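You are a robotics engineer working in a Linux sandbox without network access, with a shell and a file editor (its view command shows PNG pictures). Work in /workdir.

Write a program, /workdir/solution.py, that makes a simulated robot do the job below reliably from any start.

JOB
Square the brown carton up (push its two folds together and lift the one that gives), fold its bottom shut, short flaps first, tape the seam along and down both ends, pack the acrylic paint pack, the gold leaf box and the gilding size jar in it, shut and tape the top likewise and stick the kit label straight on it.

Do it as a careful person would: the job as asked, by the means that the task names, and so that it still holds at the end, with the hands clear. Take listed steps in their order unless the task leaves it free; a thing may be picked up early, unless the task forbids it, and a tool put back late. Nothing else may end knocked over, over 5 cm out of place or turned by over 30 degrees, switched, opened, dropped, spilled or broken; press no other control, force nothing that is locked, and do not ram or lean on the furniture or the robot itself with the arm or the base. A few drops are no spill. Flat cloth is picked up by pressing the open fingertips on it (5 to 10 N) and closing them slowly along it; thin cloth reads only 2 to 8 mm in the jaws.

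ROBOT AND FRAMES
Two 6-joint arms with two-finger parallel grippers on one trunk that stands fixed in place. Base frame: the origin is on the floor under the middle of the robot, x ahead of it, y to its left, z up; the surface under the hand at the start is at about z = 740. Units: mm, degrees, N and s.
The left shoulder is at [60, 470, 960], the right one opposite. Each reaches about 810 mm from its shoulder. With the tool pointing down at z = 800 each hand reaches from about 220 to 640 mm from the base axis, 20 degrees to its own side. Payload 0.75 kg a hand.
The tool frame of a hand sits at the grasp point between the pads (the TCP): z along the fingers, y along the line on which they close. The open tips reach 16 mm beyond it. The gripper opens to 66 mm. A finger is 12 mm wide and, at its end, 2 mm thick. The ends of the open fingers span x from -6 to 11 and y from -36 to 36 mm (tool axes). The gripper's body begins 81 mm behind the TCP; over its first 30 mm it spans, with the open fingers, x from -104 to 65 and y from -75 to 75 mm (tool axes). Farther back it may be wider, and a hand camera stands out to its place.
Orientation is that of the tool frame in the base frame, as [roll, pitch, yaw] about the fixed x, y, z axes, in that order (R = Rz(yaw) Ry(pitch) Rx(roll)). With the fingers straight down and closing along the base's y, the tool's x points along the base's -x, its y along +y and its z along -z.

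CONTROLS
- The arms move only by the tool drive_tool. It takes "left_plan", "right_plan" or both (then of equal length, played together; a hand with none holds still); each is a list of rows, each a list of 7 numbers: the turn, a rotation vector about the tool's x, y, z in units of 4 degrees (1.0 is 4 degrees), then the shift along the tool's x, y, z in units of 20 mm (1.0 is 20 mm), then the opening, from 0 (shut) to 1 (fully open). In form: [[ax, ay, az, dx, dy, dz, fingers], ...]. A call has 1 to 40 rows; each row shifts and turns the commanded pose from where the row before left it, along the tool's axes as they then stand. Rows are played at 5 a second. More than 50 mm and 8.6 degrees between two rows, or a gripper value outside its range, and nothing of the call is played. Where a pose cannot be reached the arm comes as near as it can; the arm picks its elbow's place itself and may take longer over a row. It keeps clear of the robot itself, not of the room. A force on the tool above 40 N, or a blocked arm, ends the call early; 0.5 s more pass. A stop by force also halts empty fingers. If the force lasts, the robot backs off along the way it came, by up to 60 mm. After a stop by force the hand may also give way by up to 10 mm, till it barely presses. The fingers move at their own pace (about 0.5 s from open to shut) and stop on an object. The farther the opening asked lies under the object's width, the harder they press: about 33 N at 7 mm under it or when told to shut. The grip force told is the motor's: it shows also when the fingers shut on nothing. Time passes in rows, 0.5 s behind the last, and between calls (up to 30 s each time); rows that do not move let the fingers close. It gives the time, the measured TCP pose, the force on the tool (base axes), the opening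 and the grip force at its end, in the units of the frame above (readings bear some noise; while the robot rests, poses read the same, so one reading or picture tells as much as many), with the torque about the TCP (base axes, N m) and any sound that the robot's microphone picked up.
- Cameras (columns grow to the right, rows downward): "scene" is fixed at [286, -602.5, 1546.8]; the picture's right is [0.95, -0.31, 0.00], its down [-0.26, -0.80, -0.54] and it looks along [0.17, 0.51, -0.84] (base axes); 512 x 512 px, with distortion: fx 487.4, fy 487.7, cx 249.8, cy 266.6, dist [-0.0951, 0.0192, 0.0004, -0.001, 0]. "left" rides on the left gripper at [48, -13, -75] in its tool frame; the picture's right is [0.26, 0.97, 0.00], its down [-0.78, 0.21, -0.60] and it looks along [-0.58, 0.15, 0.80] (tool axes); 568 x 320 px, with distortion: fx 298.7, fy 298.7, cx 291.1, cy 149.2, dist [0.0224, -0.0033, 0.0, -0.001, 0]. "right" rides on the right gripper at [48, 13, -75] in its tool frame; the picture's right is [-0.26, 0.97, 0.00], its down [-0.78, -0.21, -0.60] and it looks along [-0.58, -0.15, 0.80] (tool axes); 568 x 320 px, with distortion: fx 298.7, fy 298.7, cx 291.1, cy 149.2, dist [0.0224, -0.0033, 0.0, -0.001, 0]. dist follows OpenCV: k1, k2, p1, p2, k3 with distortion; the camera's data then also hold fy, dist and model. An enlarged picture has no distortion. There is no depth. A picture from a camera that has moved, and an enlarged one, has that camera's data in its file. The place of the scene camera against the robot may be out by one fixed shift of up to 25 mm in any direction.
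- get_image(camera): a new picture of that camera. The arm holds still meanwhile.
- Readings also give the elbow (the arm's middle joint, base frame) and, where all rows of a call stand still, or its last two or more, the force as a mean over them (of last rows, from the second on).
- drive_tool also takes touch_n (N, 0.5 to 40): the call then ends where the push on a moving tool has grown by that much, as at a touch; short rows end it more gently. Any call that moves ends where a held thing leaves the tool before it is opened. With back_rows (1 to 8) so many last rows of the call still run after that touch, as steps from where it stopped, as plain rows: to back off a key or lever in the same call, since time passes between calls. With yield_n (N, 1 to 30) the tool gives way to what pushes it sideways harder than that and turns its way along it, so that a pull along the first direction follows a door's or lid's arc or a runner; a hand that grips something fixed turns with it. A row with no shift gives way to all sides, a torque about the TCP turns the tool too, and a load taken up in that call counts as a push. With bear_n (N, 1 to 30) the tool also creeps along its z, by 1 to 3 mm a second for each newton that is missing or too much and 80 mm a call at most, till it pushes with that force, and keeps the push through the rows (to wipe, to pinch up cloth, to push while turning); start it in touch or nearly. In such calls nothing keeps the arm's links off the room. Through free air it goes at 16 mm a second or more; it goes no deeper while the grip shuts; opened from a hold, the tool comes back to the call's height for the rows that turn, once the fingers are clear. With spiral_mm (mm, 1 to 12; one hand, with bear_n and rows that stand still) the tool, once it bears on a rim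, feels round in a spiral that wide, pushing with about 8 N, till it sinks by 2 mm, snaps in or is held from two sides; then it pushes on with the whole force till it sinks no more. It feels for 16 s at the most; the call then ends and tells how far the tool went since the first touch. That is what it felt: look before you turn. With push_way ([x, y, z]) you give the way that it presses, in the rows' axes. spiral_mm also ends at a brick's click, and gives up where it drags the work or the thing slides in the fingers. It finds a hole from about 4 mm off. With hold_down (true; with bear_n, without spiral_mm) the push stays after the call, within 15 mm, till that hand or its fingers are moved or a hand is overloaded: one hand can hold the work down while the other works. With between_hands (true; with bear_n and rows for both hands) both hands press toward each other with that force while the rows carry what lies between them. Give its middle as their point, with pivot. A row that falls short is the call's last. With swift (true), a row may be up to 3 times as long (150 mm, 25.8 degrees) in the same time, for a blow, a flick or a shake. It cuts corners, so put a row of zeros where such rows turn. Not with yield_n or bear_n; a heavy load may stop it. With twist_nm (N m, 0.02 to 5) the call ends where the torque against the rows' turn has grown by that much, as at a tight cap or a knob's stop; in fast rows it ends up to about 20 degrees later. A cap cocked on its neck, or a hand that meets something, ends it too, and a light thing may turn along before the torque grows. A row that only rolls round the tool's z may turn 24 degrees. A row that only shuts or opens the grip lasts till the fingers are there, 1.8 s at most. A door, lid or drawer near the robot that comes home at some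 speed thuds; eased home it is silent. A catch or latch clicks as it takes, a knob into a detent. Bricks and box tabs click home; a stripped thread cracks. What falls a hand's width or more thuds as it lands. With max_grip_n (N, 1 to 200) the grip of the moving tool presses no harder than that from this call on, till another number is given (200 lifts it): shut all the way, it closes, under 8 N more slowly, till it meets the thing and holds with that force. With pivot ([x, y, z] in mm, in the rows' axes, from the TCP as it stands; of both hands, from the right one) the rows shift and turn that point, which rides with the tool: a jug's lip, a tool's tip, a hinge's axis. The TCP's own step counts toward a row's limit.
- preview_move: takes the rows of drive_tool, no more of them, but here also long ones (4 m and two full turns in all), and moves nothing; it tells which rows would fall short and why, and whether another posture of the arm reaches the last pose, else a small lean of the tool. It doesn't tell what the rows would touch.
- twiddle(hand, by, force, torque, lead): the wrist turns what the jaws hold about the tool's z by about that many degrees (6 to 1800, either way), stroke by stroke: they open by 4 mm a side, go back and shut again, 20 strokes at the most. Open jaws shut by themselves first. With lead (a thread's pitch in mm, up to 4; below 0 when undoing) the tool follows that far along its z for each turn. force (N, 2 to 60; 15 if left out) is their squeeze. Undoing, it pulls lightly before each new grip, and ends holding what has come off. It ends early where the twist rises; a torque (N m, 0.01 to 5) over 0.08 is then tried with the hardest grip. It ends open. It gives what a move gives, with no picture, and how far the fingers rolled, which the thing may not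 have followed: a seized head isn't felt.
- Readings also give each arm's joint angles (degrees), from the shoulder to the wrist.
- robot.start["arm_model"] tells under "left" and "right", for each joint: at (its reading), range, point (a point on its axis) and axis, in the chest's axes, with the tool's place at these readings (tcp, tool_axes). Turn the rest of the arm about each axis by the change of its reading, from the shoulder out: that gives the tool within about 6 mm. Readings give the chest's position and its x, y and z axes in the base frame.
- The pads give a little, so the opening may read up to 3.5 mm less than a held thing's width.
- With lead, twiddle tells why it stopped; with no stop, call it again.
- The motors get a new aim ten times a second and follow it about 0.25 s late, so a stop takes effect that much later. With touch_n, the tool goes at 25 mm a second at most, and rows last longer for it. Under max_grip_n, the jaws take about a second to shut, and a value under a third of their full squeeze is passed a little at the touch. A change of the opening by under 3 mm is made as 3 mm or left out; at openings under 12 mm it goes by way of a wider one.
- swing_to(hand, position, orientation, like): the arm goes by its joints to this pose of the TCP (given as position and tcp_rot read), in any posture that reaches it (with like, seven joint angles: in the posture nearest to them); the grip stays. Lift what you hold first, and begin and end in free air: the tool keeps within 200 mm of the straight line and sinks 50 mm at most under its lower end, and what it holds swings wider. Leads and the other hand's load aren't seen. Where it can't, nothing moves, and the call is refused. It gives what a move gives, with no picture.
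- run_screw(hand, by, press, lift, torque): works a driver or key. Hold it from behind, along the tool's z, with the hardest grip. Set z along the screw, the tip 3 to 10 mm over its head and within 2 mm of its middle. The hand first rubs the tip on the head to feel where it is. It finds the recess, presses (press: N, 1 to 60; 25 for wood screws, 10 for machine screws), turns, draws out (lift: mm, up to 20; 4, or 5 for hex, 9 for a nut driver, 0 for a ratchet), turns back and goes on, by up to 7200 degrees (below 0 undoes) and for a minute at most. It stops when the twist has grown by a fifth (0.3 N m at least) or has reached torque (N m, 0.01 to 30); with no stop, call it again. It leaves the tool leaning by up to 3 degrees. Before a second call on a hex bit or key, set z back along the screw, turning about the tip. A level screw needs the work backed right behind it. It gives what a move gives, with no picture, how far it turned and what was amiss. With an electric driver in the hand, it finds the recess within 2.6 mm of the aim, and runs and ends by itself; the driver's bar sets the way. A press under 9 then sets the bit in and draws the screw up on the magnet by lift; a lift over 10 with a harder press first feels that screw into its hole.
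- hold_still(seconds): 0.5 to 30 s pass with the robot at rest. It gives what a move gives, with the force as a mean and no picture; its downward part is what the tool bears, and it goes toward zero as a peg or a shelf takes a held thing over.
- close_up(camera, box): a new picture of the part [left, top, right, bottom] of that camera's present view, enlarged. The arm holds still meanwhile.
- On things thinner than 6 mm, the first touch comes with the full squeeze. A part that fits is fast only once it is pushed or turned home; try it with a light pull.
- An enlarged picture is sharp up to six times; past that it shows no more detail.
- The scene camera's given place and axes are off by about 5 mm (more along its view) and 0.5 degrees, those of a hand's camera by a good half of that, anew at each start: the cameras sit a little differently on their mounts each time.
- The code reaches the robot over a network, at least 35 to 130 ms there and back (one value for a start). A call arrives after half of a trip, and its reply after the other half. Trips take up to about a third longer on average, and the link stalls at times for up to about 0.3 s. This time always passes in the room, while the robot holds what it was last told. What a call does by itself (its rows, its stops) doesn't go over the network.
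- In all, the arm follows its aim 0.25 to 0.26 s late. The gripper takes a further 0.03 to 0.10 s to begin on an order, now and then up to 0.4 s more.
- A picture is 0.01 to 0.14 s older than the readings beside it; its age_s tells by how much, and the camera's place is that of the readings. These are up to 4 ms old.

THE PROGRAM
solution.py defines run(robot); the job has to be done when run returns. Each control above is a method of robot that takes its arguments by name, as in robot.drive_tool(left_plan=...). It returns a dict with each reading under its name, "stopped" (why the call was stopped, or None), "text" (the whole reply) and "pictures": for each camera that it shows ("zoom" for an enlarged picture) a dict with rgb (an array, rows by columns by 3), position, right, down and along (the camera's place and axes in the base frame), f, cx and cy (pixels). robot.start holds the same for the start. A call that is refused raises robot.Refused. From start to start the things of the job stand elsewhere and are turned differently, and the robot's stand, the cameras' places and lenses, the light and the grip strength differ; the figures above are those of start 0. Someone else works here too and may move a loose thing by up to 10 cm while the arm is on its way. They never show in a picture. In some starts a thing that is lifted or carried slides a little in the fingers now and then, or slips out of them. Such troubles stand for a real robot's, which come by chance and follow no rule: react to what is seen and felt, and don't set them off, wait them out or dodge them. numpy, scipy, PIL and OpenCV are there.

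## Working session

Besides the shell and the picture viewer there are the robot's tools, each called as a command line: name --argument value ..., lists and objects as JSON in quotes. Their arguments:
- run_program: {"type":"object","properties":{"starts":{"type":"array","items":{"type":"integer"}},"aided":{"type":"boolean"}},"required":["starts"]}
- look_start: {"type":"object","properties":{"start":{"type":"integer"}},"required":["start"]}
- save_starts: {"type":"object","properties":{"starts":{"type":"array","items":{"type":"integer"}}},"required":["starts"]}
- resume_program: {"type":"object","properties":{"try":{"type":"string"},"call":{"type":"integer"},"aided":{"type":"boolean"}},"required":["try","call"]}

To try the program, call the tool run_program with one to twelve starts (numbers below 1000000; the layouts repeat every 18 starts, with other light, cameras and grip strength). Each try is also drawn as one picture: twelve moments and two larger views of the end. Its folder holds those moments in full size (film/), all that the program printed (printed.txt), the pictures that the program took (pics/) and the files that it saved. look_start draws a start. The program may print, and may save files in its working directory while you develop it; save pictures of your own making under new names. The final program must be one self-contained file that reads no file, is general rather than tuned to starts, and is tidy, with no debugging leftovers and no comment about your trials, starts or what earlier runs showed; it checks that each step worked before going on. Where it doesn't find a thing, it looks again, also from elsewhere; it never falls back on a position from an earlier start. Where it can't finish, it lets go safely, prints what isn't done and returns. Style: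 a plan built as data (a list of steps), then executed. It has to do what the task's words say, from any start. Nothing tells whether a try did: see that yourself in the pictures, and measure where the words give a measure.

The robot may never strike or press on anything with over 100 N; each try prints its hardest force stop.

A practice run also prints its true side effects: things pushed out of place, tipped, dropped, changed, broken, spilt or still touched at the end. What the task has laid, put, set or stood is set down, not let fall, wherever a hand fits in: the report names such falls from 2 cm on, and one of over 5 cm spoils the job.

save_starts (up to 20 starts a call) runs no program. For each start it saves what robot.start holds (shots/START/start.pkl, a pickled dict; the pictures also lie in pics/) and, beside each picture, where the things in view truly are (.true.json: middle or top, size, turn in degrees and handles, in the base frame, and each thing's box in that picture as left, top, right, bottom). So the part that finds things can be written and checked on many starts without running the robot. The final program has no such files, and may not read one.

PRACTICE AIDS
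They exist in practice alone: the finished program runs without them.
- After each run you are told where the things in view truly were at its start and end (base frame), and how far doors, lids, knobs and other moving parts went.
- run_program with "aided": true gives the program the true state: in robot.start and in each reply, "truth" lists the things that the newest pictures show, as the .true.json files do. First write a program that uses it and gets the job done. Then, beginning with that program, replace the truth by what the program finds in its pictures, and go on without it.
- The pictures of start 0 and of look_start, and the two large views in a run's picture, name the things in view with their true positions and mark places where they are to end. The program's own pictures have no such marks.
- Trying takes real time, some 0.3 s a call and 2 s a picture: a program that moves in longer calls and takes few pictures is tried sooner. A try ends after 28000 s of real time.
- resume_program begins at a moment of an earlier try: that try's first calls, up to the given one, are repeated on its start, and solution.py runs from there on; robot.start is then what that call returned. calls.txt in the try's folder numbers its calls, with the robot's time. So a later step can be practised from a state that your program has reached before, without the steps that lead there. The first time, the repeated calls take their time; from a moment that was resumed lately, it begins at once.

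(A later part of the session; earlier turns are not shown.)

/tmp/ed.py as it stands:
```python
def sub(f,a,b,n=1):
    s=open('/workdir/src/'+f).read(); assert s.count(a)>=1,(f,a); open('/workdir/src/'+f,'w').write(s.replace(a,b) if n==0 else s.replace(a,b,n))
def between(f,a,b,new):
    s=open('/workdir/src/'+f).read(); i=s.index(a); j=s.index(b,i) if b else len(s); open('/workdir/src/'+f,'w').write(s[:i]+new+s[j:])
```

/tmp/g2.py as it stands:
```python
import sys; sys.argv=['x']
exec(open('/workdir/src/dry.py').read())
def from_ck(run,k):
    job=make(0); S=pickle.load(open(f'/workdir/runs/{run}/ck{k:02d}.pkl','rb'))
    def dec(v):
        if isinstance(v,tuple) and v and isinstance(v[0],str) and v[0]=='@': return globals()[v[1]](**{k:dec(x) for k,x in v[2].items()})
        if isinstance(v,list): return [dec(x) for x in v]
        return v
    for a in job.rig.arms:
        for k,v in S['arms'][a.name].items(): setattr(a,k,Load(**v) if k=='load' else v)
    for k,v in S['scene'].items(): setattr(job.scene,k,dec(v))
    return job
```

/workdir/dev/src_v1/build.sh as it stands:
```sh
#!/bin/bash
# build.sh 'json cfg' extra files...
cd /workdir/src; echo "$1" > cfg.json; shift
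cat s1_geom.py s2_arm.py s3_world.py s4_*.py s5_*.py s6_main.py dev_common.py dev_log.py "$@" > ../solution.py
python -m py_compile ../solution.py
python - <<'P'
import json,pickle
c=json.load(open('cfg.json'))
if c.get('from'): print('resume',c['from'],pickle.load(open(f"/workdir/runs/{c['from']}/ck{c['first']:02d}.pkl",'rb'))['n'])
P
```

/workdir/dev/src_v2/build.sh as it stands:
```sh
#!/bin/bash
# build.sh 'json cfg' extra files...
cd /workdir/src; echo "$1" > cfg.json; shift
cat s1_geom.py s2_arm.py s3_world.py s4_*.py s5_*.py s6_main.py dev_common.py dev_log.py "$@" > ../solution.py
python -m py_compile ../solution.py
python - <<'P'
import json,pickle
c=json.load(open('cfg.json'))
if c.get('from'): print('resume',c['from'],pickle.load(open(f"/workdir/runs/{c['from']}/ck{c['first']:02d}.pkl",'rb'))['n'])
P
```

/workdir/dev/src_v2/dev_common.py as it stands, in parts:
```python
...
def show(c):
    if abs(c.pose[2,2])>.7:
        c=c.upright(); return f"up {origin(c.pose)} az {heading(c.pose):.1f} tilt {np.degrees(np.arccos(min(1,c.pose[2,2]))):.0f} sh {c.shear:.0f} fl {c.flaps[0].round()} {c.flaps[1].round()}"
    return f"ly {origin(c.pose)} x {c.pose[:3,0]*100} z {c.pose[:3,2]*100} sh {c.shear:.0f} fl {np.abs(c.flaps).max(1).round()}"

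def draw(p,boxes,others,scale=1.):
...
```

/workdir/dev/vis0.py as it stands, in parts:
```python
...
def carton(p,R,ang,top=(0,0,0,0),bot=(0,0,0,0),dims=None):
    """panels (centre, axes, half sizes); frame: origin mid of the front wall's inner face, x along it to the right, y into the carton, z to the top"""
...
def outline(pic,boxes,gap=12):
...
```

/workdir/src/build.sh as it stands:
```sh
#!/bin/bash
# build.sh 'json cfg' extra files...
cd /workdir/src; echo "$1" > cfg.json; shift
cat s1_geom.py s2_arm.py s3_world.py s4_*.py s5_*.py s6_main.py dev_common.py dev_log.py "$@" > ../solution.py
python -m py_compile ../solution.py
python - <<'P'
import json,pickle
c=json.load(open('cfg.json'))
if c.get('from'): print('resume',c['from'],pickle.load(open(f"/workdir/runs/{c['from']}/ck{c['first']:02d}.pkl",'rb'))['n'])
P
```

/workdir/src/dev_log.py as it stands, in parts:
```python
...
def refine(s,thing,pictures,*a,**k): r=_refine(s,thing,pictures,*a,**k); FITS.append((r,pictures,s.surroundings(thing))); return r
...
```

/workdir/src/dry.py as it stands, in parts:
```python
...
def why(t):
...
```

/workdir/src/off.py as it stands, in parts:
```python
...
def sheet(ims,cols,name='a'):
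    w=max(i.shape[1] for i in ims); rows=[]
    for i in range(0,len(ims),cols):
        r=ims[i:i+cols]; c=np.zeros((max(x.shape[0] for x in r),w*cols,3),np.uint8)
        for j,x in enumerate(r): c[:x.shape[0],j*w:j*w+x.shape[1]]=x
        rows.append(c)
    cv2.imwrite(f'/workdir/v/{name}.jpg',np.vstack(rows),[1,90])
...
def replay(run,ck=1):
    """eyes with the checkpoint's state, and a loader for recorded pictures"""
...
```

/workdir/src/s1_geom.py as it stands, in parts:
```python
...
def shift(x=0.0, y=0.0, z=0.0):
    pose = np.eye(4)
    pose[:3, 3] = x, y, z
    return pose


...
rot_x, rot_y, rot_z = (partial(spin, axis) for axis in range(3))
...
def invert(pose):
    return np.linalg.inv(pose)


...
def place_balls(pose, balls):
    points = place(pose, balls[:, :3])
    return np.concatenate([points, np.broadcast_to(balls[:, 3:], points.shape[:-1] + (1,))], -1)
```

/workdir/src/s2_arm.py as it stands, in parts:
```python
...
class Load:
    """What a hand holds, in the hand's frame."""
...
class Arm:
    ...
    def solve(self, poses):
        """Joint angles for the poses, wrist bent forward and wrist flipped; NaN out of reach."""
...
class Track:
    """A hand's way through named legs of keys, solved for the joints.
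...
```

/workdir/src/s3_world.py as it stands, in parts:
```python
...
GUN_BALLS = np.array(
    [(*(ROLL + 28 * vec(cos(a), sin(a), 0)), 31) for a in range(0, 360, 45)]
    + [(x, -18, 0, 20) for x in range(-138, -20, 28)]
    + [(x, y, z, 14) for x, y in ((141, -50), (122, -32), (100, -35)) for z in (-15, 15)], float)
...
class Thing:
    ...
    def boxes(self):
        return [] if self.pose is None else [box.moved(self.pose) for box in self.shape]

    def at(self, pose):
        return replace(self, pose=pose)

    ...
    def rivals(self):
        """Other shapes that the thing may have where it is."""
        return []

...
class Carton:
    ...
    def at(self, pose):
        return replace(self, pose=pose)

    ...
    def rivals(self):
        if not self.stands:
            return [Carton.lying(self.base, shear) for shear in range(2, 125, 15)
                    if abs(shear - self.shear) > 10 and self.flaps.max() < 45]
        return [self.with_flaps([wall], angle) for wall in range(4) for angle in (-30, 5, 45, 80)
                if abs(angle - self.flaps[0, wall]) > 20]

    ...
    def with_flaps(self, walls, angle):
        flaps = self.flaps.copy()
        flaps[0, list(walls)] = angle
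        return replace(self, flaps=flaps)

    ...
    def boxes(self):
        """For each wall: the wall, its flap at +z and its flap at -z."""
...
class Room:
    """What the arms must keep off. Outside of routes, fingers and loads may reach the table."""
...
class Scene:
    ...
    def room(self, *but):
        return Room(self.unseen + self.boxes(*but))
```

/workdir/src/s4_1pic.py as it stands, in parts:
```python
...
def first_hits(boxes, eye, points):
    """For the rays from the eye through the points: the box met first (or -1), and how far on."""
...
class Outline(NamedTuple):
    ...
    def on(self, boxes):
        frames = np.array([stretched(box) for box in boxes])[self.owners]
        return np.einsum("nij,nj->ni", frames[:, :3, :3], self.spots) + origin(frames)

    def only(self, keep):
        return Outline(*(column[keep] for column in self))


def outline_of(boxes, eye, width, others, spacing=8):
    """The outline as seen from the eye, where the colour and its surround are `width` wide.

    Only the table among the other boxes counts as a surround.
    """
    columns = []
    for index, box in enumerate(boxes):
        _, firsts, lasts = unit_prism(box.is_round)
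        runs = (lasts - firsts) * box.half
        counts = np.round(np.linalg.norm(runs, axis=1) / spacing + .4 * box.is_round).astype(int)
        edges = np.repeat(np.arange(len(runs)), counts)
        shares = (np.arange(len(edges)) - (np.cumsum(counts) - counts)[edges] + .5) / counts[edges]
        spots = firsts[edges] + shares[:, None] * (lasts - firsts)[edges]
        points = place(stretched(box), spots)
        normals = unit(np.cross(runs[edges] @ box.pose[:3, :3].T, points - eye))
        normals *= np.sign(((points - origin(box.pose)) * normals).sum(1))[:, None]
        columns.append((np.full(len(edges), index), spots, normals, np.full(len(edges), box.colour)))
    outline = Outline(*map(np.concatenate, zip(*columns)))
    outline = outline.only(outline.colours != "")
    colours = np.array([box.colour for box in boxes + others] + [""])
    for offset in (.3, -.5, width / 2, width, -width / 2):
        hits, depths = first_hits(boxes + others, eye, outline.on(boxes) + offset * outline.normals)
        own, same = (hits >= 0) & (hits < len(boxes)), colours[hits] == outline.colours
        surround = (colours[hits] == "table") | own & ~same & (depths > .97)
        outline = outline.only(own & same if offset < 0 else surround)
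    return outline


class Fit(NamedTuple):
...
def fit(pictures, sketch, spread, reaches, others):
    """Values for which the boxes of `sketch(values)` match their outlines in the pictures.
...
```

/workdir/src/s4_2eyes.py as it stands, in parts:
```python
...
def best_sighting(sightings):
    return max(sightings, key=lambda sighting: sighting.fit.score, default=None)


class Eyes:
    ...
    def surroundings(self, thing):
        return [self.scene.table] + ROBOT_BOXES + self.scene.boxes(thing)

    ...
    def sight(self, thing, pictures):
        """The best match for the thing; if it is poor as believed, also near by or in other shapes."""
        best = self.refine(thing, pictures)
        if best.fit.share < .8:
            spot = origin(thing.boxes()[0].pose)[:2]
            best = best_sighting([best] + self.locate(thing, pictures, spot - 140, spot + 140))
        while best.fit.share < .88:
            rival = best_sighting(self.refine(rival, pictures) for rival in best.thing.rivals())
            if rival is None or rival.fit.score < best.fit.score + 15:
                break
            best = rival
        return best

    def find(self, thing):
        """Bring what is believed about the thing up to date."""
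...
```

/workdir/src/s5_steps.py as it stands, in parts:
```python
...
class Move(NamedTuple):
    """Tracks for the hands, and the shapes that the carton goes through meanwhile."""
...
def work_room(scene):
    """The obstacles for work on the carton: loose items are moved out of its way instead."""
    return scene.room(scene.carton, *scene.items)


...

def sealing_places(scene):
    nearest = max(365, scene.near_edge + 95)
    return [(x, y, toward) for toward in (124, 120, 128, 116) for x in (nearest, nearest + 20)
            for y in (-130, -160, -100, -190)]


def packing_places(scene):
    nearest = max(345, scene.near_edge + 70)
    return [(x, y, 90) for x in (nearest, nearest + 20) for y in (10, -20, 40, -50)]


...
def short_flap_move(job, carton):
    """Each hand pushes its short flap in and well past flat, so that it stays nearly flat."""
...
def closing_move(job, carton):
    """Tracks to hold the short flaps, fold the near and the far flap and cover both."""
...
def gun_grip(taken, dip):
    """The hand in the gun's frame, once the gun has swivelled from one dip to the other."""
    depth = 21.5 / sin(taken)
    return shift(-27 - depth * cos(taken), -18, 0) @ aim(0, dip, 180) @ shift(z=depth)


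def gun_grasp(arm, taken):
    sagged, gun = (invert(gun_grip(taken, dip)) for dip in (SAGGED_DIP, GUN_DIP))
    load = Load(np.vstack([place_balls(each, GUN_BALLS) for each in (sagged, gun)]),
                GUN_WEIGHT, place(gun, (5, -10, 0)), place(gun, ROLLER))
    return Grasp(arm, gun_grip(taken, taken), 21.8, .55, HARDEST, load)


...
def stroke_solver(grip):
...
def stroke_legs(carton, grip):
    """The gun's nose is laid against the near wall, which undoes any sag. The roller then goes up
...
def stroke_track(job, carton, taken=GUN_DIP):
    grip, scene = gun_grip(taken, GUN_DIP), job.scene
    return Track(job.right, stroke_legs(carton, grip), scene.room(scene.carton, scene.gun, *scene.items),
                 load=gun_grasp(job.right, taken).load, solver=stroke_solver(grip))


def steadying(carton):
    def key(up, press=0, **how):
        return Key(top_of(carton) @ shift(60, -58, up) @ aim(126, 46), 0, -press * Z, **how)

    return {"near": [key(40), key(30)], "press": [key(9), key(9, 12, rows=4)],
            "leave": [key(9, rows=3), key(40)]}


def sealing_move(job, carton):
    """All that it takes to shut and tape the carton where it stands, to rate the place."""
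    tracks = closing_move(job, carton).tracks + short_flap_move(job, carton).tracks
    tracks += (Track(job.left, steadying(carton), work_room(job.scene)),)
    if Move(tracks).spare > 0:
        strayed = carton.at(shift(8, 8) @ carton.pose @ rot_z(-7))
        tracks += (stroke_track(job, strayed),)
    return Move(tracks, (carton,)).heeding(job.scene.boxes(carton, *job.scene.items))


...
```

```bash
cd /workdir/src; export OMP_NUM_THREADS=1 OPENBLAS_NUM_THREADS=1; cat > /tmp/g3.py <<'E'
exec(open('/tmp/g2.py').read())
job=from_ck('060_start36',6); scene=job.scene; gun=scene.gun
c=scene.carton
L=stroke_legs(c,gun_grip(55,55))
for n,ks in L.items():
    q=job.right.solve(np.array([k.pose for k in ks]))[0]; print(n,q[:,2].round())
grip=gun_grip(55,55)
for az in(108,114,120,126,132):
  print('az',az,'y',list(range(-70,-240,-30)))
  for x in(330,350,370,390,410):
    row=[]
    for y in range(-70,-240,-30):
        cc=c.at(shift(x,y,866.5)@rot_z(az))
        t=Track(job.right,stroke_legs(cc,grip),Room([]),load=Load(place_balls(invert(grip),GUN_BALLS)),solver=stroke_solver(grip))
        row.append(f'{t.spare:4.0f} {why(t)[2:22] if t.spare<8 else "":20s}')
    print(x,*row)
E
python /tmp/g3.py
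```

```text
near [133. 142.]
seat [136. 136.]
round [138. 138. 128. 124.]
start [124. 124. 116. 115. 113. 113. 113. 113. 104.]
finish [100.  48.  43.  38.  33.  27.  20.  nan  nan  26.]
cut [34. 40. 46. 50. 55. 58. 62. 65. 68. 72.]
leave [62. 45.]
az 108 y [-70, -100, -130, -160, -190, -220]
330 -inf reach                -inf reach                -inf reach                -inf reach                  12                        12                     
350 -inf reach                -inf reach                -inf reach                -inf reach                  12                        12                     
370 -inf reach                -inf reach                -inf reach                -inf reach                  12                        12                     
390 -inf reach                -inf reach                -inf reach                -inf reach                  12                        12                     
410 -inf reach                -inf reach                -inf reach                -inf reach                  12                        12                     
az 114 y [-70, -100, -130, -160, -190, -220]
330 -inf reach                -inf reach                -inf reach                  12                        12                        12                     
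350 -inf reach                -inf reach                -inf reach                  12                        12                        12                     
370 -inf reach                -inf reach                -inf reach                  12                        12                        12                     
390 -inf reach                -inf reach                -inf reach                  12                        12                        12                     
410 -inf reach                -inf reach                -inf reach                  12                        12                        12                     
az 120 y [-70, -100, -130, -160, -190, -220]
330 -inf reach                -inf reach                  12                        12                        12                        12                     
350 -inf reach                -inf reach                  12                        12                        12                        12                     
370 -inf reach                -inf reach                  12                        12                        12                        12                     
390 -inf reach                -inf reach                  12                        12                        12                        12                     
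410 -inf reach                -inf reach                  12                        12                        12                        12                     
az 126 y [-70, -100, -130, -160, -190, -220]
330 -inf reach                  12                        12                        12                        12                        12                     
350 -inf reach                  12                        12                        12                        12                        12                     
370   -0 q3=22@finish           12                        12                        12                        12                        12                     
390    0 q3=22@finish           12                        12                        12                        12                        12                     
410   -1 q3=21@finish           12                        12                        12                        12                        12                     
az 132 y [-70, -100, -130, -160, -190, -220]
330   12                        12                        12                        12                        12                        12                     
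350   12                        12                        12                        12                        12                        12                     
370   12                        12                        12                        12                        12                        12                     
390   12                        12                        12                        12                        12                        12                     
410   12                        12                        12                        12                        12                        12                     
```

```bash
cd /workdir/src; export OMP_NUM_THREADS=1 OPENBLAS_NUM_THREADS=1; cat > /tmp/g4.py <<'E'
exec(open('/tmp/g2.py').read())
job=from_ck('060_start36',6); scene=job.scene; gun=scene.gun
c=replace(scene.carton,flaps=np.zeros((2,4))); scene.gun.pose=scene.feeder.pose=scene.leaflet.pose=None
grip=gun_grip(55,55); Z0=float(os.environ['Z'])
for az in(112,118,124,130,136):
  print('az',az,'y',list(range(-100,-260,-30)))
  for x in(340,365,390,415):
    row=[]
    for y in range(-100,-260,-30):
        cc=c.at(shift(x,y,Z0)@rot_z(az))
        ts=closing_move(job,cc).tracks+short_flap_move(job,cc).tracks+(Track(job.left, steadying(cc), work_room(job.scene)),Track(job.right,stroke_legs(cc,grip),Room([]),load=Load(place_balls(invert(grip),GUN_BALLS)),solver=stroke_solver(grip)))
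        i=int(np.argmin([t.spare for t in ts])); t=ts[i]
        row.append(f'{t.spare:4.0f} {str(i)+why(t)[:18] if t.spare<10 else "":19s}')
    print(x,*row)
E
(Z=866.5 python /tmp/g4.py > /tmp/o1 &  Z=792 python /tmp/g4.py > /tmp/o2; wait); cat /tmp/o1 /tmp/o2
```

```text
az 112 y [-100, -130, -160, -190, -220, -250]
340 -inf 7r:reach            -inf 7r:reach               8 6l:q3=30@near       -inf 6l:reach            -inf 6l:reach            -inf 3l:reach           
365 -inf 7r:reach            -inf 7r:reach            -inf 6l:reach            -inf 6l:reach            -inf 4l:reach            -inf 3l:reach           
390 -inf 7r:reach            -inf 6l:reach            -inf 6l:reach            -inf 6l:reach            -inf 4l:reach            -inf 3l:reach           
415 -inf 6l:reach            -inf 6l:reach            -inf 6l:reach            -inf 4l:reach            -inf 3l:reach            -inf 3l:reach           
az 118 y [-100, -130, -160, -190, -220, -250]
340 -inf 7r:reach              12                       12                        8 6l:q3=30@near       -inf 4l:reach            -inf 3l:reach           
365 -inf 7r:reach              12                       12                     -inf 6l:reach            -inf 4l:reach            -inf 3l:reach           
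390 -inf 7r:reach              10 5r:q5=-92@near      -inf 6l:reach            -inf 6l:reach            -inf 4l:reach            -inf 3l:reach           
415 -inf 7r:reach            -inf 6l:reach            -inf 6l:reach            -inf 4l:reach            -inf 3l:reach            -inf 3l:reach           
az 124 y [-100, -130, -160, -190, -220, -250]
340   11                       12                       12                       12                     -inf 4l:reach            -inf 3l:reach           
365    9 5r:q6=163@leave       12                       12                        9 4l:q3=31@leave      -inf 4l:reach            -inf 3l:reach           
390    6 2r:q3=28@near         12                       12                     -inf 6l:reach            -inf 4l:reach            -inf 3l:reach           
415 -inf 2r:reach            -inf 2r:reach            -inf 2r:reach            -inf 4l:reach            -inf 3l:reach            -inf 3l:reach           
az 130 y [-100, -130, -160, -190, -220, -250]
340   12                       12                       12                        8 4l:q3=30@leave      -inf 4l:reach            -inf 3l:reach           
365    4 2r:q3=26@near         12                       12                       -5 4l:q3=17@leave      -inf 4l:reach            -inf 3l:reach           
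390 -inf 2r:reach            -inf 2r:reach            -inf 2r:reach            -inf 4l:reach            -inf 4l:reach            -inf 3l:reach           
415 -inf 2r:reach            -inf 2r:reach            -inf 2r:reach            -inf 2r:reach            -inf 2r:reach            -inf 2r:reach           
az 136 y [-100, -130, -160, -190, -220, -250]
340    2 2r:q3=24@near         12                       12                     -inf 4l:reach            -inf 4l:reach            -inf 3l:reach           
365 -inf 2r:reach            -inf 2r:reach              -1 2r:q3=21@near       -inf 4l:reach            -inf 4l:reach            -inf 3l:reach           
390 -inf 2r:reach            -inf 2r:reach            -inf 2r:reach            -inf 2r:reach            -inf 2r:reach            -inf 3l:reach           
415 -inf 2r:reach            -inf 2r:reach            -inf 2r:reach            -inf 2r:reach            -inf 2r:reach            -inf 2r:reach           
az 112 y [-100, -130, -160, -190, -220, -250]
340 -inf 7r:reach            -156 7r:q6=-328@finish    -13 7r:box[-32   0 768]  -13 7r:box[-32   0 768] -inf 6l:reach            -inf 4l:reach           
365 -inf 7r:reach            -157 7r:q6=-329@finish      3 6l:q2=64@press      -inf 6l:reach            -inf 6l:reach            -inf 4l:reach           
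390 -inf 7r:reach            -inf 7r:reach            -inf 6l:reach            -inf 6l:reach            -inf 4l:reach            -inf 3l:reach           
415 -inf 7r:reach            -inf 6l:reach            -inf 6l:reach            -inf 6l:reach            -inf 4l:reach            -inf 3l:reach           
az 118 y [-100, -130, -160, -190, -220, -250]
340 -157 7r:q6=-329@finish      1 7r:box[-32   0 768]    1 7r:box[-32   0 768]    1 7r:box[-32   0 768] -inf 6l:reach            -inf 4l:reach           
365   -0 7r:q2=67@finish       11                       11                        3 6l:q2=64@press      -inf 4l:reach            -inf 4l:reach           
390   -1 7r:q2=68@finish       11                        5 6l:q2=62@press      -inf 6l:reach            -inf 4l:reach            -inf 4l:reach           
415 -inf 7r:reach               6 6l:q2=61@press      -inf 6l:reach            -inf 6l:reach            -inf 4l:reach            -inf 3l:reach           
az 124 y [-100, -130, -160, -190, -220, -250]
340    1 1l:box[-32   0 768]    1 1l:box[-32   0 768]    8 1l:q4=52@fold         12                       -5 4l:q3=17@leave      -inf 4l:reach           
365   12                       12                       12                       10 4l:q2=57@leave      -inf 4l:reach            -inf 4l:reach           
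390   12                       12                       12                        5 6l:q2=62@press      -inf 4l:reach            -inf 4l:reach           
415 -inf 2r:reach               8 2r:q3=30@near          7 6l:q2=60@press      -inf 6l:reach            -inf 4l:reach            -inf 3l:reach           
az 130 y [-100, -130, -160, -190, -220, -250]
340   -8 1l:box[-32   0 768]   -8 1l:box[-32   0 768]   -8 1l:box[-32   0 768]   -0 1l:q4=67@fold       -inf 4l:reach            -inf 4l:reach           
365    5 1l:box[-32   0 768]    5 1l:box[-32   0 768]    5 1l:box[-32   0 768]    6 4l:q2=61@leave      -inf 4l:reach            -inf 4l:reach           
390 -inf 2r:reach              10                       12                        2 4l:q2=65@leave      -inf 4l:reach            -inf 3l:reach           
415 -inf 2r:reach            -inf 2r:reach            -inf 2r:reach            -inf 4l:reach            -inf 4l:reach            -inf 3l:reach           
az 136 y [-100, -130, -160, -190, -220, -250]
340  -10 1l:box[-32   0 768]   -2 7r:box[-32   0 768]   -8 1l:q4=-180@leave      -7 1l:q4=-179@fold     -inf 4l:reach            -inf 4l:reach           
365   -5 2r:q3=17@near         -5 1l:box[-32   0 768]   -5 1l:box[-32   0 768]   -5 1l:box[-32   0 768] -inf 4l:reach            -inf 3l:reach           
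390 -inf 2r:reach            -inf 2r:reach              -3 2r:q3=19@near       -inf 4l:reach            -inf 4l:reach            -inf 3l:reach           
415 -inf 2r:reach            -inf 2r:reach            -inf 2r:reach            -inf 2r:reach            -inf 2r:reach            -inf 3l:reach           
```

```bash
cd /workdir/src; export OMP_NUM_THREADS=1 OPENBLAS_NUM_THREADS=1; cat > /tmp/e.py <<'E'
exec(open('/tmp/ed.py').read())
between('s5_steps.py','def sealing_places','def packing_places','''def sealing_places(scene):
    nearest = max(370, scene.near_edge + 92)
    return [(x, y, toward) for toward in (126, 123, 129, 120) for x in (nearest, nearest + 15)
            for y in (-145, -130, -160)]


''')
sub('s5_steps.py','''    return Track(job.right, stroke_legs(carton, grip), scene.room(scene.carton, scene.gun, *scene.items),
                 load=gun_grasp(job.right, taken).load, solver=stroke_solver(grip))''','''    return Track(job.right, stroke_legs(carton, grip), scene.room(scene.carton, scene.gun, *scene.items),
                 load=Load(place_balls(invert(grip), GUN_BALLS)), solver=stroke_solver(grip))''')
sub('s5_steps.py','''    tracks += (Track(job.left, steadying(carton), work_room(job.scene)),)
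    if Move(tracks).spare > 0:
        strayed = carton.at(shift(8, 8) @ carton.pose @ rot_z(-7))
        tracks += (stroke_track(job, strayed),)
''','''    if Move(tracks).spare > 0:
        strayed = carton.at(shift(4, 4) @ carton.pose @ rot_z(-5))
        tracks += (Track(job.left, steadying(strayed), work_room(job.scene)), stroke_track(job, strayed))
''')
E
python /tmp/e.py; ./build.sh '{"rec":1,"from":"060_start36","first":3,"upto":7,"setbacks":0,"snap":["lift","seat","round","start","finish","cut","down"],"watch":["red tape gun"],"zoom":[100,120,400,420],"mute":["in","shut"]}'
```

```text
resume 060_start36 155
```

resume_program --try "060_start36" --call 155 --aided true

```text
start 36: the program ran to its end; ended at 540 s after 78 calls; force stops 0; side effects: kit carton back bottom is still touched; kit carton front bottom is still touched; picture: runs/067_start36/film.png
truly, at the start (base frame, mm): brown carton middle [408.0, -153.0, 742.0], turned -72.0 degrees; acrylic paint pack middle [326.0, 235.0, 754.0], turned -7.0 degrees; brown carton inside top [366.0, -167.0, 818.0], turned -72.0 degrees; gold leaf box middle [314.0, 109.0, 756.0], turned 82.0 degrees; gilding size jar middle [406.0, 82.0, 760.0], turned -163.0 degrees; kit label middle [539.0, 113.0, 815.0], turned -102.0 degrees; brown carton left bottom flap middle [318.0, -151.0, 748.0], turned to 0.0 degrees (shut 90.0, open 0.0); brown carton front bottom flap middle [324.0, -181.0, 742.0], turned to 0.0 degrees (shut 90.0, open 0.0); brown carton left wall middle [399.0, -125.0, 748.0], turned to 2.0 degrees (shut 90.0, open 0.0); brown carton left top flap middle [480.0, -98.0, 748.0], turned to 0.0 degrees (shut 90.0, open 0.0); brown carton front top flap middle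 [493.0, -126.0, 742.0], turned to 0.0 degrees (shut 90.0, open 0.0); brown carton back bottom flap middle [370.0, -323.0, 751.0], turned to 0.0 degrees (shut 90.0, open 0.0); brown carton back wall middle [455.0, -296.0, 751.0], turned to 178.0 degrees (shut 90.0, open 0.0); brown carton back top flap middle [539.0, -268.0, 751.0], turned to 0.0 degrees (shut 90.0, open 0.0); label feeder middle [564.0, 108.0, 777.0], turned -102.0 degrees
truly, at the end (base frame, mm): brown carton middle [309.0, -157.0, 868.0], turned -59.0 degrees; acrylic paint pack middle [326.0, 235.0, 754.0], turned -7.0 degrees; brown carton inside top [374.0, -117.0, 913.0], turned -59.0 degrees; gold leaf box middle [287.0, 386.0, 756.0], turned 180.0 degrees; gilding size jar middle [413.0, 411.0, 761.0], turned -163.0 degrees; kit label middle [539.0, 113.0, 815.0], turned -102.0 degrees; brown carton left bottom flap middle [340.0, -60.0, 914.0], turned to 89.6 degrees (shut 90.0, open 0.0); brown carton front bottom flap middle [341.0, -136.0, 922.0], turned to 85.2 degrees (shut 90.0, open 0.0); brown carton left wall middle [322.0, -27.0, 866.0], turned to 88.3 degrees (shut 90.0, open 0.0); brown carton back bottom flap middle [410.0, -101.0, 920.0], turned to 88.6 degrees (shut 90.0, open 0.0); brown carton back wall middle [443.0, -82.0, 868.0], turned to 91.7 degrees (shut 90.0, open 0.0); brown carton right bottom flap middle [411.0, -177.0, 916.0], turned to 89.6 degrees (shut 90.0, open 0.0); brown carton left top flap middle [322.0, -29.0, 781.0], turned to -0.0 degrees (shut 90.0, open 0.0); brown carton right wall middle [430.0, -211.0, 870.0], turned to 88.3 degrees (shut 90.0, open 0.0); brown carton front top flap middle [308.0, -159.0, 779.0], turned to -2.5 degrees (shut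 90.0, open 0.0); brown carton back top flap middle [442.0, -85.0, 779.0], turned to 3.2 degrees (shut 90.0, open 0.0)
truly, parts that move: brown carton left bottom flap turns from 90 (shut) to 0 (open) degrees: 0 at the start, 0 to 120.8 on the way, 89.6 at the end; brown carton front bottom flap turns from 90 (shut) to 0 (open) degrees: 0 at the start, 0 to 85.2 on the way, 85.2 at the end; brown carton left wall turns from 90 (shut) to 0 (open) degrees: 2 at the start, 2 to 133.7 on the way, 88.3 at the end; brown carton left top flap turns from 90 (shut) to 0 (open) degrees: 0 at the start, 0 to 0 on the way, -0 at the end; brown carton front top flap turns from 90 (shut) to 0 (open) degrees: 0 at the start, -2.5 to 0.8 on the way, -2.5 at the end; brown carton back bottom flap turns from 90 (shut) to 0 (open) degrees: 0 at the start, 0 to 88.6 on the way, 88.6 at the end; brown carton back wall turns from 90 (shut) to 0 (open) degrees: 178 at the start, 46.3 to 178 on the way, 91.7 at the end; brown carton back top flap turns from 90 (shut) to 0 (open) degrees: 0 at the start, -0.4 to 3.2 on the way, 3.2 at the end
Setback at 'fold the long bottom flaps': it has not worked
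```

```bash
cd /workdir/runs; cut -c1-190 067*/log.txt; ls 067*/snap*
```

```text
== 3 stand it bottom up (call 155, t 0, real 197)
     158 confirm True [122/125 d3.1 n1 p3] ly [ 381.9 -131.5  818.5] x [   2.7 -100.    -0. ] z [-100.    -2.7    0. ] sh 89 fl [1. 0.]
             true ly [ 381.9 -131.5  818.6] x [   2.7 -100.    -0.2] z [-100.    -2.7    0.1] sh 89 fl [0. 0.]
   162 near     l [357  -4 843] e[6.9 1.8 0.7] r1.1 F[-4  5  6] w46.0 | r [ 357 -260  842] e[-0.6 -2.2 -0.1] r0.1 F[-5 -1  4] w46.0
     163 confirm True [129/131 d1.8 n1 p3] ly [ 381.9 -131.5  818.5] x [   2.7 -100.    -0. ] z [-100.    -2.7    0. ] sh 89 fl [1. 0.]
             true ly [ 381.9 -131.5  818.6] x [   2.7 -100.    -0.2] z [-100.    -2.7    0.1] sh 89 fl [0. 0.]
   167 take     l [350 -22 842] e[-0.9 -1.  -0.6] r0.2 F[-1  8  3] w46.1 | r [ 358 -241  842] e[ 0.8  2.2 -0.4] r0.2 F[ 0 -8  2] w46.1
   168 move     l [328 -23 895] e[-1.3  0.5  0.5] r1.3 F[-6 11  7] w46.0 | r [ 448 -205  898] e[-2.1  4.6  3.5] r0.6 F[-5 -9  6] w46.0
   170 leave    l [313   2 931] e[-0.4  0.8 -3.9] r0.8 F[ 4 -4 -6] w46.0 | r [ 465 -231  932] e[-1.9  3.7 -2.4] r0.3 F[ 0  0 -6] w46.0
      swing left [ 66.6   5.6 104.6  25.3  -0.6  25.7] [69.1  6.9 82.2 14.8 44.4 96.6]
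     170 find None [344/374 d0.6 n2 p3] up [ 371.  -127.5  866.5] az 123.9 tilt 0 sh 88 fl [ 3. -2.  1.  3.] [ 0. -0.  1. -1.]
             true up [ 369.9 -127.1  866.3] az 124.1 tilt 0 sh 89 fl [ 0.  0.  0. -0.] [-0.  0.  1. -0.]
== 4 fold the short bottom flaps (call 179, t 410, real 248)
     181 confirm True [194/206 d1.0 n1 p3] up [ 370.2 -126.7  866.5] az 123.6 tilt 0 sh 89 fl [ 2. -2.  1.  2.] [-0.  0.  1. -1.]
             true up [ 369.9 -127.1  866.3] az 124.1 tilt 0 sh 89 fl [ 0.  0.  0. -0.] [ 0.  0.  1. -0.]
   185 near     l [283 -25 973] e[-0.2 -0.7  0.6] r0.3 F[ 0 -1  4] w0.0 | r [ 433 -246  973] e[ 0.4 -0.7 -0.1] r0.4 F[ 1 -1  4] w0.0
     185 confirm True [182/188 d0.9 n1 p3] up [ 370.1 -126.4  866.5] az 123.6 tilt 0 sh 89 fl [ 2. -2.  1.  2.] [-0.  0.  1. -0.]
             true up [ 369.9 -127.1  866.3] az 124.1 tilt 0 sh 89 fl [ 0.  0.  0. -0.] [ 0.  0.  1. -0.]
   189 fold     l [320 -79 894] e[ 0.1 -0.3  3.6] r0.2 F[  7 -15   1] w0.0 | r [ 396 -191  890] e[-1.2  2.5 -0.5] r0.3 F[-2  4  4] w0.0
   191 leave    l [ 295  -40 1010] e[1.4 0.  1.1] r0.1 F[  5 -10   1] w0.0 | r [ 423 -232 1009] e[-0.4  0.4 -0.2] r0.3 F[-11  -3  -2] w0.0
     191 find None [169/173 d1.0 n1 p3] up [ 370.7 -128.5  866.5] az 124.2 tilt 0 sh 89 fl [-0. 76.  1. 76.] [ 0.  1.  1. -0.]
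             true up [ 370.8 -129.3  866.4] az 124.7 tilt 0 sh 89 fl [ 0. 73.  0. 77.] [ 0.  0.  1. -0.]
== 5 fold the long bottom flaps (call 194, t 459, real 289)
     197 confirm True [177/184 d0.9 n1 p3] up [ 370.8 -128.8  866.5] az 124.2 tilt 0 sh 89 fl [-0. 76.  1. 76.] [ 0.  1.  1. -0.]
             true up [ 370.8 -129.3  866.4] az 124.7 tilt 0 sh 89 fl [ 0. 73.  0. 77.] [0. 0. 1. 0.]
   201 near     r [ 390 -114  952] e[-1.3  0.5  0.4] r0.2 F[-8 -8 -3] w66.0 | l [243 -77 996] e[-2.1  0.5 -1.3] r0.1 F[-2  8 -1] w34.1
     202 confirm True [191/215 d0.9 n1 p3] up [ 370.8 -128.8  866.5] az 124.2 tilt 0 sh 89 fl [-0. 76.  1. 76.] [ 0.  1.  1. -1.]
             true up [ 370.8 -129.3  866.4] az 124.7 tilt 0 sh 89 fl [ 0. 73.  0. 77.] [0. 0. 1. 0.]
   206 press    r [ 392 -114  910] e[0.6 0.2 1.8] r0.2 F[2 2 5] w66.0
   209 fold     l [304 -75 936] e[ 1.1 -1.9  4.4] r1.5 F[ 1 -2  4] w3.0
   210 leave    r [ 393 -115 1018] e[ 1.6 -0.2  1.2] r0.2 F[8 8 3] w66.0
   212 near     r [ 501 -184  987] e[-0.5  0.4 -0.9] r0.4 F[19  5  0] w34.2
   219 fold     r [ 445 -184  943] e[ 4.  -2.4  3.6] r0.9 F[3 1 6] w3.0
   220 leave    l [315 -20 944] e[ 2.9 -0.3  3. ] r1.1 F[ 7 -7 -5] w14.8
   222 near     l [329 -82 993] e[1.2 0.6 1. ] r0.3 F[ 0 -2  2] w65.8
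   224 catch    l [327 -84 953] e[-6.9 -5.7  9. ] r1.4 F[-1 -3  9] w65.9
   225 leave    r [ 449 -236  950] e[-0.3 -0.7 -0.1] r0.4 F[-1  1 -5] w14.3
   226 press    l [327 -78 928] e[-10.6  -1.9   2.1] r1.3 F[-1  1 10] w53.2
     226 find None [169/186 d1.3 n14 p2] up [ 375.4 -122.1  866.5] az 120.3 tilt 0 sh 89 fl [90. 90. 90. 15.] [ 3.  1. -2.  1.]
             true up [ 375.9 -121.2  867.9] az 120.5 tilt 1 sh 88 fl [88. 90. 85. 90.] [ 3. -0. -2.  0.]
!! Setback at 'fold the long bottom flaps': it has not worked
       true
enough
067_start36/snap_0233_setback.jpg
```

View /workdir/runs/067_start36/look_0226_find.jpg

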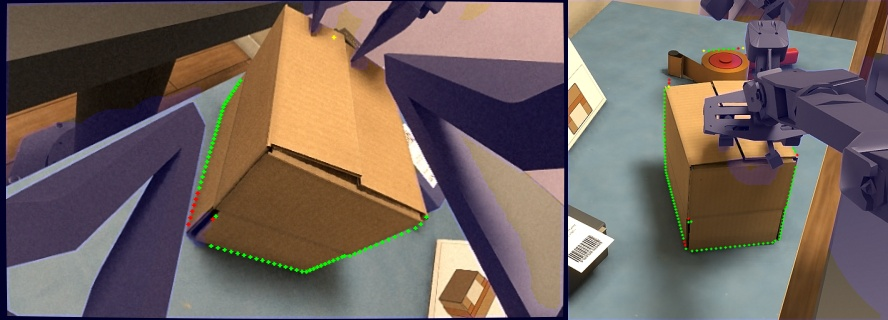

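```bash
cd /workdir/src; export OMP_NUM_THREADS=1 OPENBLAS_NUM_THREADS=1; cat > /tmp/o1.py <<'E'
exec(open('/workdir/src/off.py').read())
E,pics,S=replay('067_start36',5); P=pics(226,232); print([(p.n,p.camera.name) for p in P])
c=E.scene.carton.with_flaps(range(4),90)
for PP in (P[:2],P[2:]):
    b=E.refine(c,PP); print(b.fit[1:],show(b.thing))
    for r in b.thing.rivals():
        s=E.refine(r,PP)
        if s.fit.score>b.fit.score-5: print('  ',s.fit[1:],s.fit.score-b.fit.score,show(s.thing))
E
python /tmp/o1.py; cat > /tmp/e.py <<'E'
exec(open('/tmp/ed.py').read())
sub('s4_1pic.py','''        outline = outline.only(own & same if offset < 0 else surround)
    return outline
''','''        outline = outline.only(own & same if offset < 0 else surround)
    behind, _ = first_hits(others, eye, outline.on(boxes) - width / 2 * outline.normals)
    return outline.only(np.isin(colours[len(boxes):][behind], ("", "table")))
''')
sub('s4_1pic.py','''    Only the table among the other boxes counts as a surround.''','''    Only the table among the other boxes counts as a surround, and no other colour may lie behind.''')
sub('s5_steps.py','''        strayed = carton.at(shift(4, 4) @ carton.pose @ rot_z(-5))
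        tracks += (Track(job.left, steadying(strayed), work_room(job.scene)), stroke_track(job, strayed))
''','''        turned = carton.pose @ rot_z(-5)
        tracks += (Track(job.left, steadying(carton.at(turned)), work_room(job.scene)),
                   stroke_track(job, carton.at(shift(5, 15) @ turned)))
''')
E
python /tmp/e.py; python /tmp/o1.py
```

```text
[(227, 'scene'), (228, 'left'), (229, 'right'), (231, 'right'), (232, 'scene')]
(103, 109, 1.7361669072428563) up [ 376.3 -123.6  866.5] az 120.1 tilt 0 sh 88 fl [90. 90. 90. 90.] [ 2. -0.  1. -0.]
   (101, 106, 1.692438965721858) -1 up [ 376.6 -123.5  866.5] az 120.1 tilt 0 sh 88 fl [90. 90. 45. 90.] [ 3. -0.  1. -0.]
(161, 193, 1.3574902611120878) up [ 374.8 -123.3  866.5] az 120.6 tilt 0 sh 89 fl [90. 90. 90. 90.] [ 2.  0. -0.  1.]
   (161, 184, 1.2790492874808215) 9 up [ 375.5 -122.6  866.5] az 120.4 tilt 0 sh 89 fl [12. 90. 90. 90.] [ 3.  1. -1.  1.]
   (160, 175, 1.2883934431996176) 16 up [ 375.6 -122.6  866.5] az 120.4 tilt 0 sh 89 fl [45. 90. 90. 90.] [ 3.  1. -1.  1.]
   (165, 191, 1.3066439852620848) 10 up [ 375.6 -122.7  866.5] az 120.3 tilt 0 sh 89 fl [ 90. -30.  90.  90.] [ 3.  0. -1.  1.]
   (167, 186, 1.2983959659592001) 19 up [ 375.6 -122.6  866.5] az 120.3 tilt 0 sh 89 fl [90.  5. 90. 90.] [ 3.  0. -1.  1.]
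   (168, 186, 1.290542493125011) 21 up [ 375.6 -122.6  866.5] az 120.3 tilt 0 sh 89 fl [90. 45. 90. 90.] [ 3.  0. -2.  1.]
   (165, 192, 1.306483148377192) 9 up [ 375.6 -122.7  866.5] az 120.3 tilt 0 sh 89 fl [ 90.  90. -30.  90.] [ 3.  0. -1.  1.]
   (165, 187, 1.30724769619478) 14 up [ 375.6 -122.7  866.5] az 120.3 tilt 0 sh 89 fl [90. 90.  5. 90.] [ 3.  0. -1.  1.]
   (171, 188, 1.2748191187453308) 25 up [ 375.7 -122.5  866.5] az 120.3 tilt 0 sh 89 fl [90. 90. 45. 90.] [ 3.  1. -2.  1.]
   (169, 187, 1.266150790531567) 22 up [ 375.5 -122.4  866.5] az 120.3 tilt 0 sh 89 fl [90. 90. 90. 15.] [ 3.  1. -2.  1.]
   (161, 178, 1.2909772829365025) 15 up [ 375.6 -122.6  866.5] az 120.3 tilt 0 sh 89 fl [90. 90. 90. 45.] [ 3.  1. -1.  1.]
[(227, 'scene'), (228, 'left'), (229, 'right'), (231, 'right'), (232, 'scene')]
(103, 109, 1.7361669072428563) up [ 376.3 -123.6  866.5] az 120.1 tilt 0 sh 88 fl [90. 90. 90. 90.] [ 2. -0.  1. -0.]
   (101, 106, 1.692438965721858) -1 up [ 376.6 -123.5  866.5] az 120.1 tilt 0 sh 88 fl [90. 90. 45. 90.] [ 3. -0.  1. -0.]
(160, 192, 1.3583027727048902) up [ 374.8 -123.3  866.5] az 120.6 tilt 0 sh 89 fl [90. 90. 90. 90.] [ 2.  0. -0.  1.]
   (161, 184, 1.2785647901742887) 10 up [ 375.5 -122.6  866.5] az 120.4 tilt 0 sh 89 fl [12. 90. 90. 90.] [ 3.  1. -1.  1.]
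   (160, 175, 1.2883242430503798) 17 up [ 375.5 -122.6  866.5] az 120.4 tilt 0 sh 89 fl [45. 90. 90. 90.] [ 3.  1. -1.  1.]
   (164, 190, 1.3072343141849636) 10 up [ 375.6 -122.7  866.5] az 120.3 tilt 0 sh 89 fl [ 90. -30.  90.  90.] [ 3.  0. -1.  1.]
   (166, 185, 1.298881656046144) 19 up [ 375.6 -122.6  866.5] az 120.3 tilt 0 sh 89 fl [90.  5. 90. 90.] [ 3.  0. -1.  1.]
   (167, 185, 1.2908725529063763) 21 up [ 375.6 -122.6  866.5] az 120.3 tilt 0 sh 89 fl [90. 45. 90. 90.] [ 3.  0. -2.  1.]
   (164, 191, 1.306932508756072) 9 up [ 375.6 -122.7  866.5] az 120.3 tilt 0 sh 89 fl [ 90.  90. -30.  90.] [ 3.  0. -1.  1.]
   (164, 186, 1.3074951560688142) 14 up [ 375.6 -122.7  866.5] az 120.3 tilt 0 sh 89 fl [90. 90.  5. 90.] [ 3.  0. -1.  1.]
   (170, 187, 1.275376236166353) 25 up [ 375.7 -122.5  866.5] az 120.3 tilt 0 sh 89 fl [90. 90. 45. 90.] [ 3.  1. -2.  1.]
   (166, 184, 1.2664043103382847) 20 up [ 375.6 -122.4  866.5] az 120.3 tilt 0 sh 89 fl [90. 90. 90. 16.] [ 3.  1. -2.  1.]
   (161, 178, 1.2907334039817189) 16 up [ 375.6 -122.6  866.5] az 120.4 tilt 0 sh 89 fl [90. 90. 90. 45.] [ 3.  1. -1.  1.]
```

```bash
cd /workdir/src; export OMP_NUM_THREADS=1 OPENBLAS_NUM_THREADS=1; cat > /tmp/o1.py <<'E'
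exec(open('/workdir/src/off.py').read())
E,pics,S=replay('067_start36',5); P=pics(226,232)
c=E.scene.carton.with_flaps(range(4),90)
PP=P[3:]
b=E.refine(c,PP)
for i in range(3):
    print(b.fit[1:],b.fit.score,show(b.thing)); a=b; b=E.refine(b.thing,PP)
for r in a.thing.rivals():
    s=E.refine(r,PP)
    if s.fit.score>b.fit.score+5: print('  ',s.fit[1:],s.fit.score-b.fit.score,show(s.thing))
sheet([draw(p,t.thing.boxes(),E.surroundings(c)) for t in (b,E.refine(b.thing.with_flaps([2],45),PP)) for p in PP],2)
E
python /tmp/o1.py
```

```text
(158, 189, 1.362581398802423) 127 up [ 374.8 -123.3  866.5] az 120.6 tilt 0 sh 89 fl [90. 90. 90. 90.] [ 2.  0. -0.  1.]
(164, 183, 1.3002799859656766) 145 up [ 375.7 -122.7  866.5] az 120.3 tilt 0 sh 89 fl [90. 90. 90. 90.] [ 3.  0. -2.  1.]
(165, 182, 1.294340031056264) 148 up [ 376.  -122.6  866.5] az 120.2 tilt 0 sh 89 fl [90. 90. 90. 90.] [ 3.  0. -2.  1.]
   (162, 174, 1.2823009108194756) 10 up [ 376.  -122.4  866.5] az 120.2 tilt 0 sh 89 fl [45. 90. 90. 90.] [ 3.  0. -2.  1.]
   (165, 183, 1.2662360684818255) 7 up [ 376.  -122.3  866.5] az 120.1 tilt 0 sh 89 fl [90. 90. 90. 15.] [ 3.  1. -2.  1.]
   (163, 177, 1.285458360176033) 9 up [ 376.1 -122.4  866.5] az 120.2 tilt 0 sh 89 fl [90. 90. 90. 45.] [ 3.  0. -2.  1.]
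```

View /workdir/v/a.jpg

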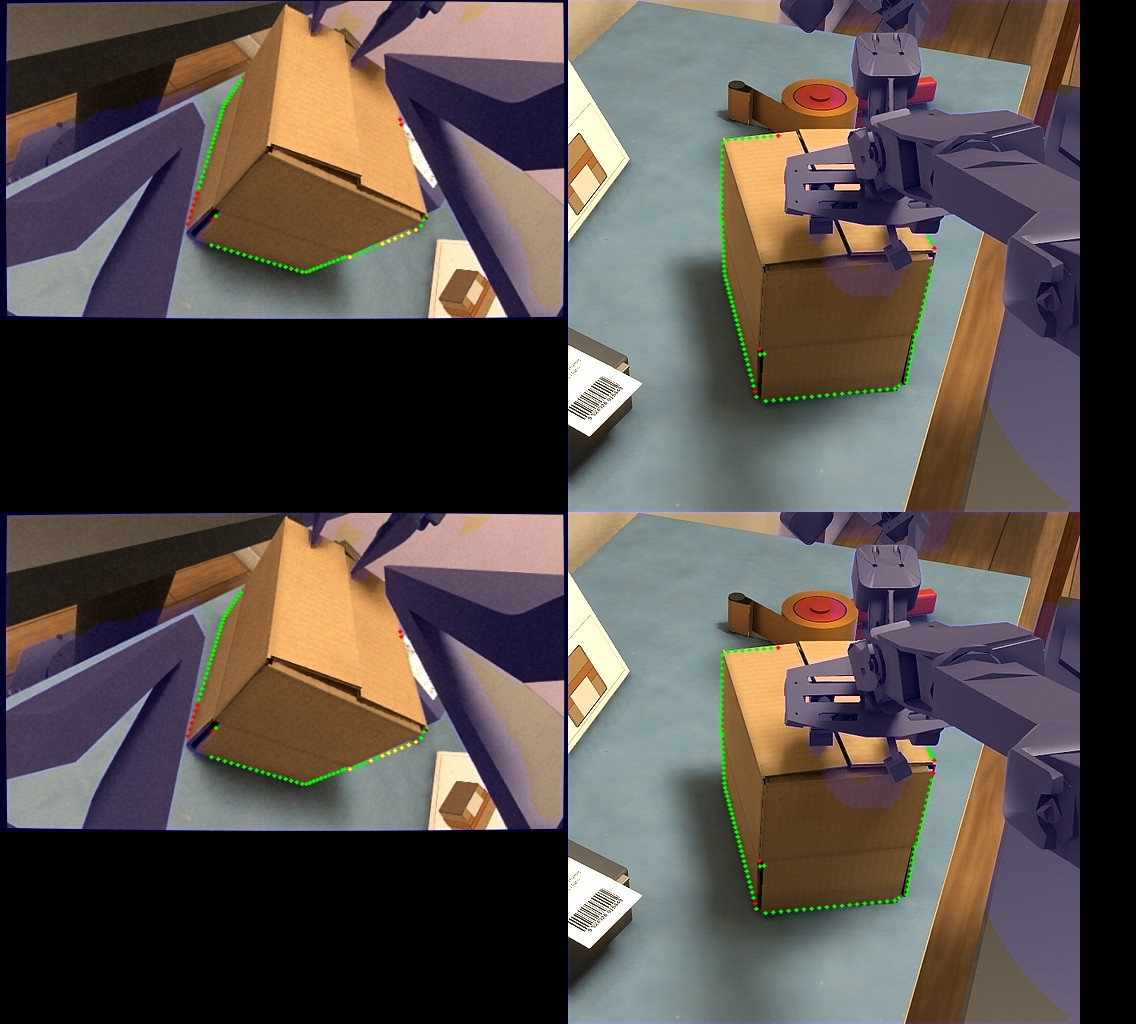

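```bash
cd /workdir/src; export OMP_NUM_THREADS=1 OPENBLAS_NUM_THREADS=1; cat > /tmp/e.py <<'E'
exec(open('/tmp/ed.py').read())
sub('s4_2eyes.py','''        while best.fit.share < .88:
            rival = best_sighting(self.refine(rival, pictures) for rival in best.thing.rivals())
            if rival is None or rival.fit.score < best.fit.score + 15:
                break
            best = rival
        return best
''','''        while best.fit.share < .88:
            shapes, best = best.thing.rivals(), self.refine(best.thing, pictures)
            rival = best_sighting(self.refine(shape, pictures) for shape in shapes)
            if rival is None or rival.fit.score < best.fit.score + 20:
                break
            best = rival
        return best
''')
E
python /tmp/e.py; ./build.sh '{"rec":1,"from":"067_start36","first":5,"upto":7,"setbacks":0,"snap":["lift","seat","round","start","finish","cut","down"],"watch":["red tape gun"],"zoom":[100,120,400,420],"mute":["in","shut"]}'
```

```text
resume 067_start36 194
```

resume_program --try "067_start36" --call 194 --aided true

```text
start 36: the program ran to its end; ended at 664 s after 97 calls; force stops 0; side effects: none; picture: runs/068_start36/film.png
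truly, at the start (base frame, mm): brown carton middle [408.0, -153.0, 742.0], turned -72.0 degrees; acrylic paint pack middle [326.0, 235.0, 754.0], turned -7.0 degrees; brown carton inside top [366.0, -167.0, 818.0], turned -72.0 degrees; gold leaf box middle [314.0, 109.0, 756.0], turned 82.0 degrees; gilding size jar middle [406.0, 82.0, 760.0], turned -163.0 degrees; kit label middle [539.0, 113.0, 815.0], turned -102.0 degrees; brown carton left bottom flap middle [318.0, -151.0, 748.0], turned to 0.0 degrees (shut 90.0, open 0.0); brown carton front bottom flap middle [324.0, -181.0, 742.0], turned to 0.0 degrees (shut 90.0, open 0.0); brown carton left wall middle [399.0, -125.0, 748.0], turned to 2.0 degrees (shut 90.0, open 0.0); brown carton left top flap middle [480.0, -98.0, 748.0], turned to 0.0 degrees (shut 90.0, open 0.0); brown carton front top flap middle [493.0, -126.0, 742.0], turned to 0.0 degrees (shut 90.0, open 0.0); brown carton back bottom flap middle [370.0, -323.0, 751.0], turned to 0.0 degrees (shut 90.0, open 0.0); brown carton back wall middle [455.0, -296.0, 751.0], turned to 178.0 degrees (shut 90.0, open 0.0); brown carton back top flap middle [539.0, -268.0, 751.0], turned to 0.0 degrees (shut 90.0, open 0.0); label feeder middle [564.0, 108.0, 777.0], turned -102.0 degrees
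truly, at the end (base frame, mm): brown carton middle [310.0, -152.0, 866.0], turned -59.0 degrees; acrylic paint pack middle [326.0, 235.0, 754.0], turned -7.0 degrees; brown carton inside top [376.0, -113.0, 911.0], turned -59.0 degrees; gold leaf box middle [287.0, 386.0, 756.0], turned 180.0 degrees; gilding size jar middle [413.0, 411.0, 761.0], turned -163.0 degrees; kit label middle [539.0, 113.0, 815.0], turned -102.0 degrees; brown carton left bottom flap middle [341.0, -57.0, 913.0], turned to 90.0 degrees (shut 90.0, open 0.0); brown carton right bottom flap middle [414.0, -174.0, 913.0], turned to 90.1 degrees (shut 90.0, open 0.0); brown carton back bottom flap middle [413.0, -98.0, 917.0], turned to 90.3 degrees (shut 90.0, open 0.0); brown carton right wall middle [433.0, -207.0, 866.0], turned to 87.4 degrees (shut 90.0, open 0.0); brown carton front bottom flap middle [343.0, -132.0, 917.0], turned to 90.3 degrees (shut 90.0, open 0.0); brown carton left wall middle [323.0, -24.0, 866.0], turned to 87.4 degrees (shut 90.0, open 0.0); brown carton back wall middle [445.0, -79.0, 866.0], turned to 92.6 degrees (shut 90.0, open 0.0); brown carton right top flap middle [432.0, -207.0, 782.0], turned to 0.0 degrees (shut 90.0, open 0.0); red tape gun middle [461.0, -557.0, 769.0], turned 35.0 degrees; brown carton front top flap middle [310.0, -152.0, 778.0], turned to 0.2 degrees (shut 90.0, open 0.0)
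truly, parts that move: brown carton left bottom flap turns from 90 (shut) to 0 (open) degrees: 0 at the start, 0 to 120.8 on the way, 90 at the end; brown carton front bottom flap turns from 90 (shut) to 0 (open) degrees: 0 at the start, 0 to 90.3 on the way, 90.3 at the end; brown carton left wall turns from 90 (shut) to 0 (open) degrees: 2 at the start, 2 to 90.1 on the way, 87.4 at the end; brown carton left top flap turns from 90 (shut) to 0 (open) degrees: 0 at the start, 0 to 0 on the way, -0 at the end; brown carton front top flap turns from 90 (shut) to 0 (open) degrees: 0 at the start, -3.5 to 0.8 on the way, 0.2 at the end; brown carton back bottom flap turns from 90 (shut) to 0 (open) degrees: 0 at the start, 0 to 90.3 on the way, 90.3 at the end; brown carton back wall turns from 90 (shut) to 0 (open) degrees: 178 at the start, 89.9 to 178 on the way, 92.6 at the end; brown carton back top flap turns from 90 (shut) to 0 (open) degrees: 0 at the start, -0.2 to 4.1 on the way, 2 at the end
```

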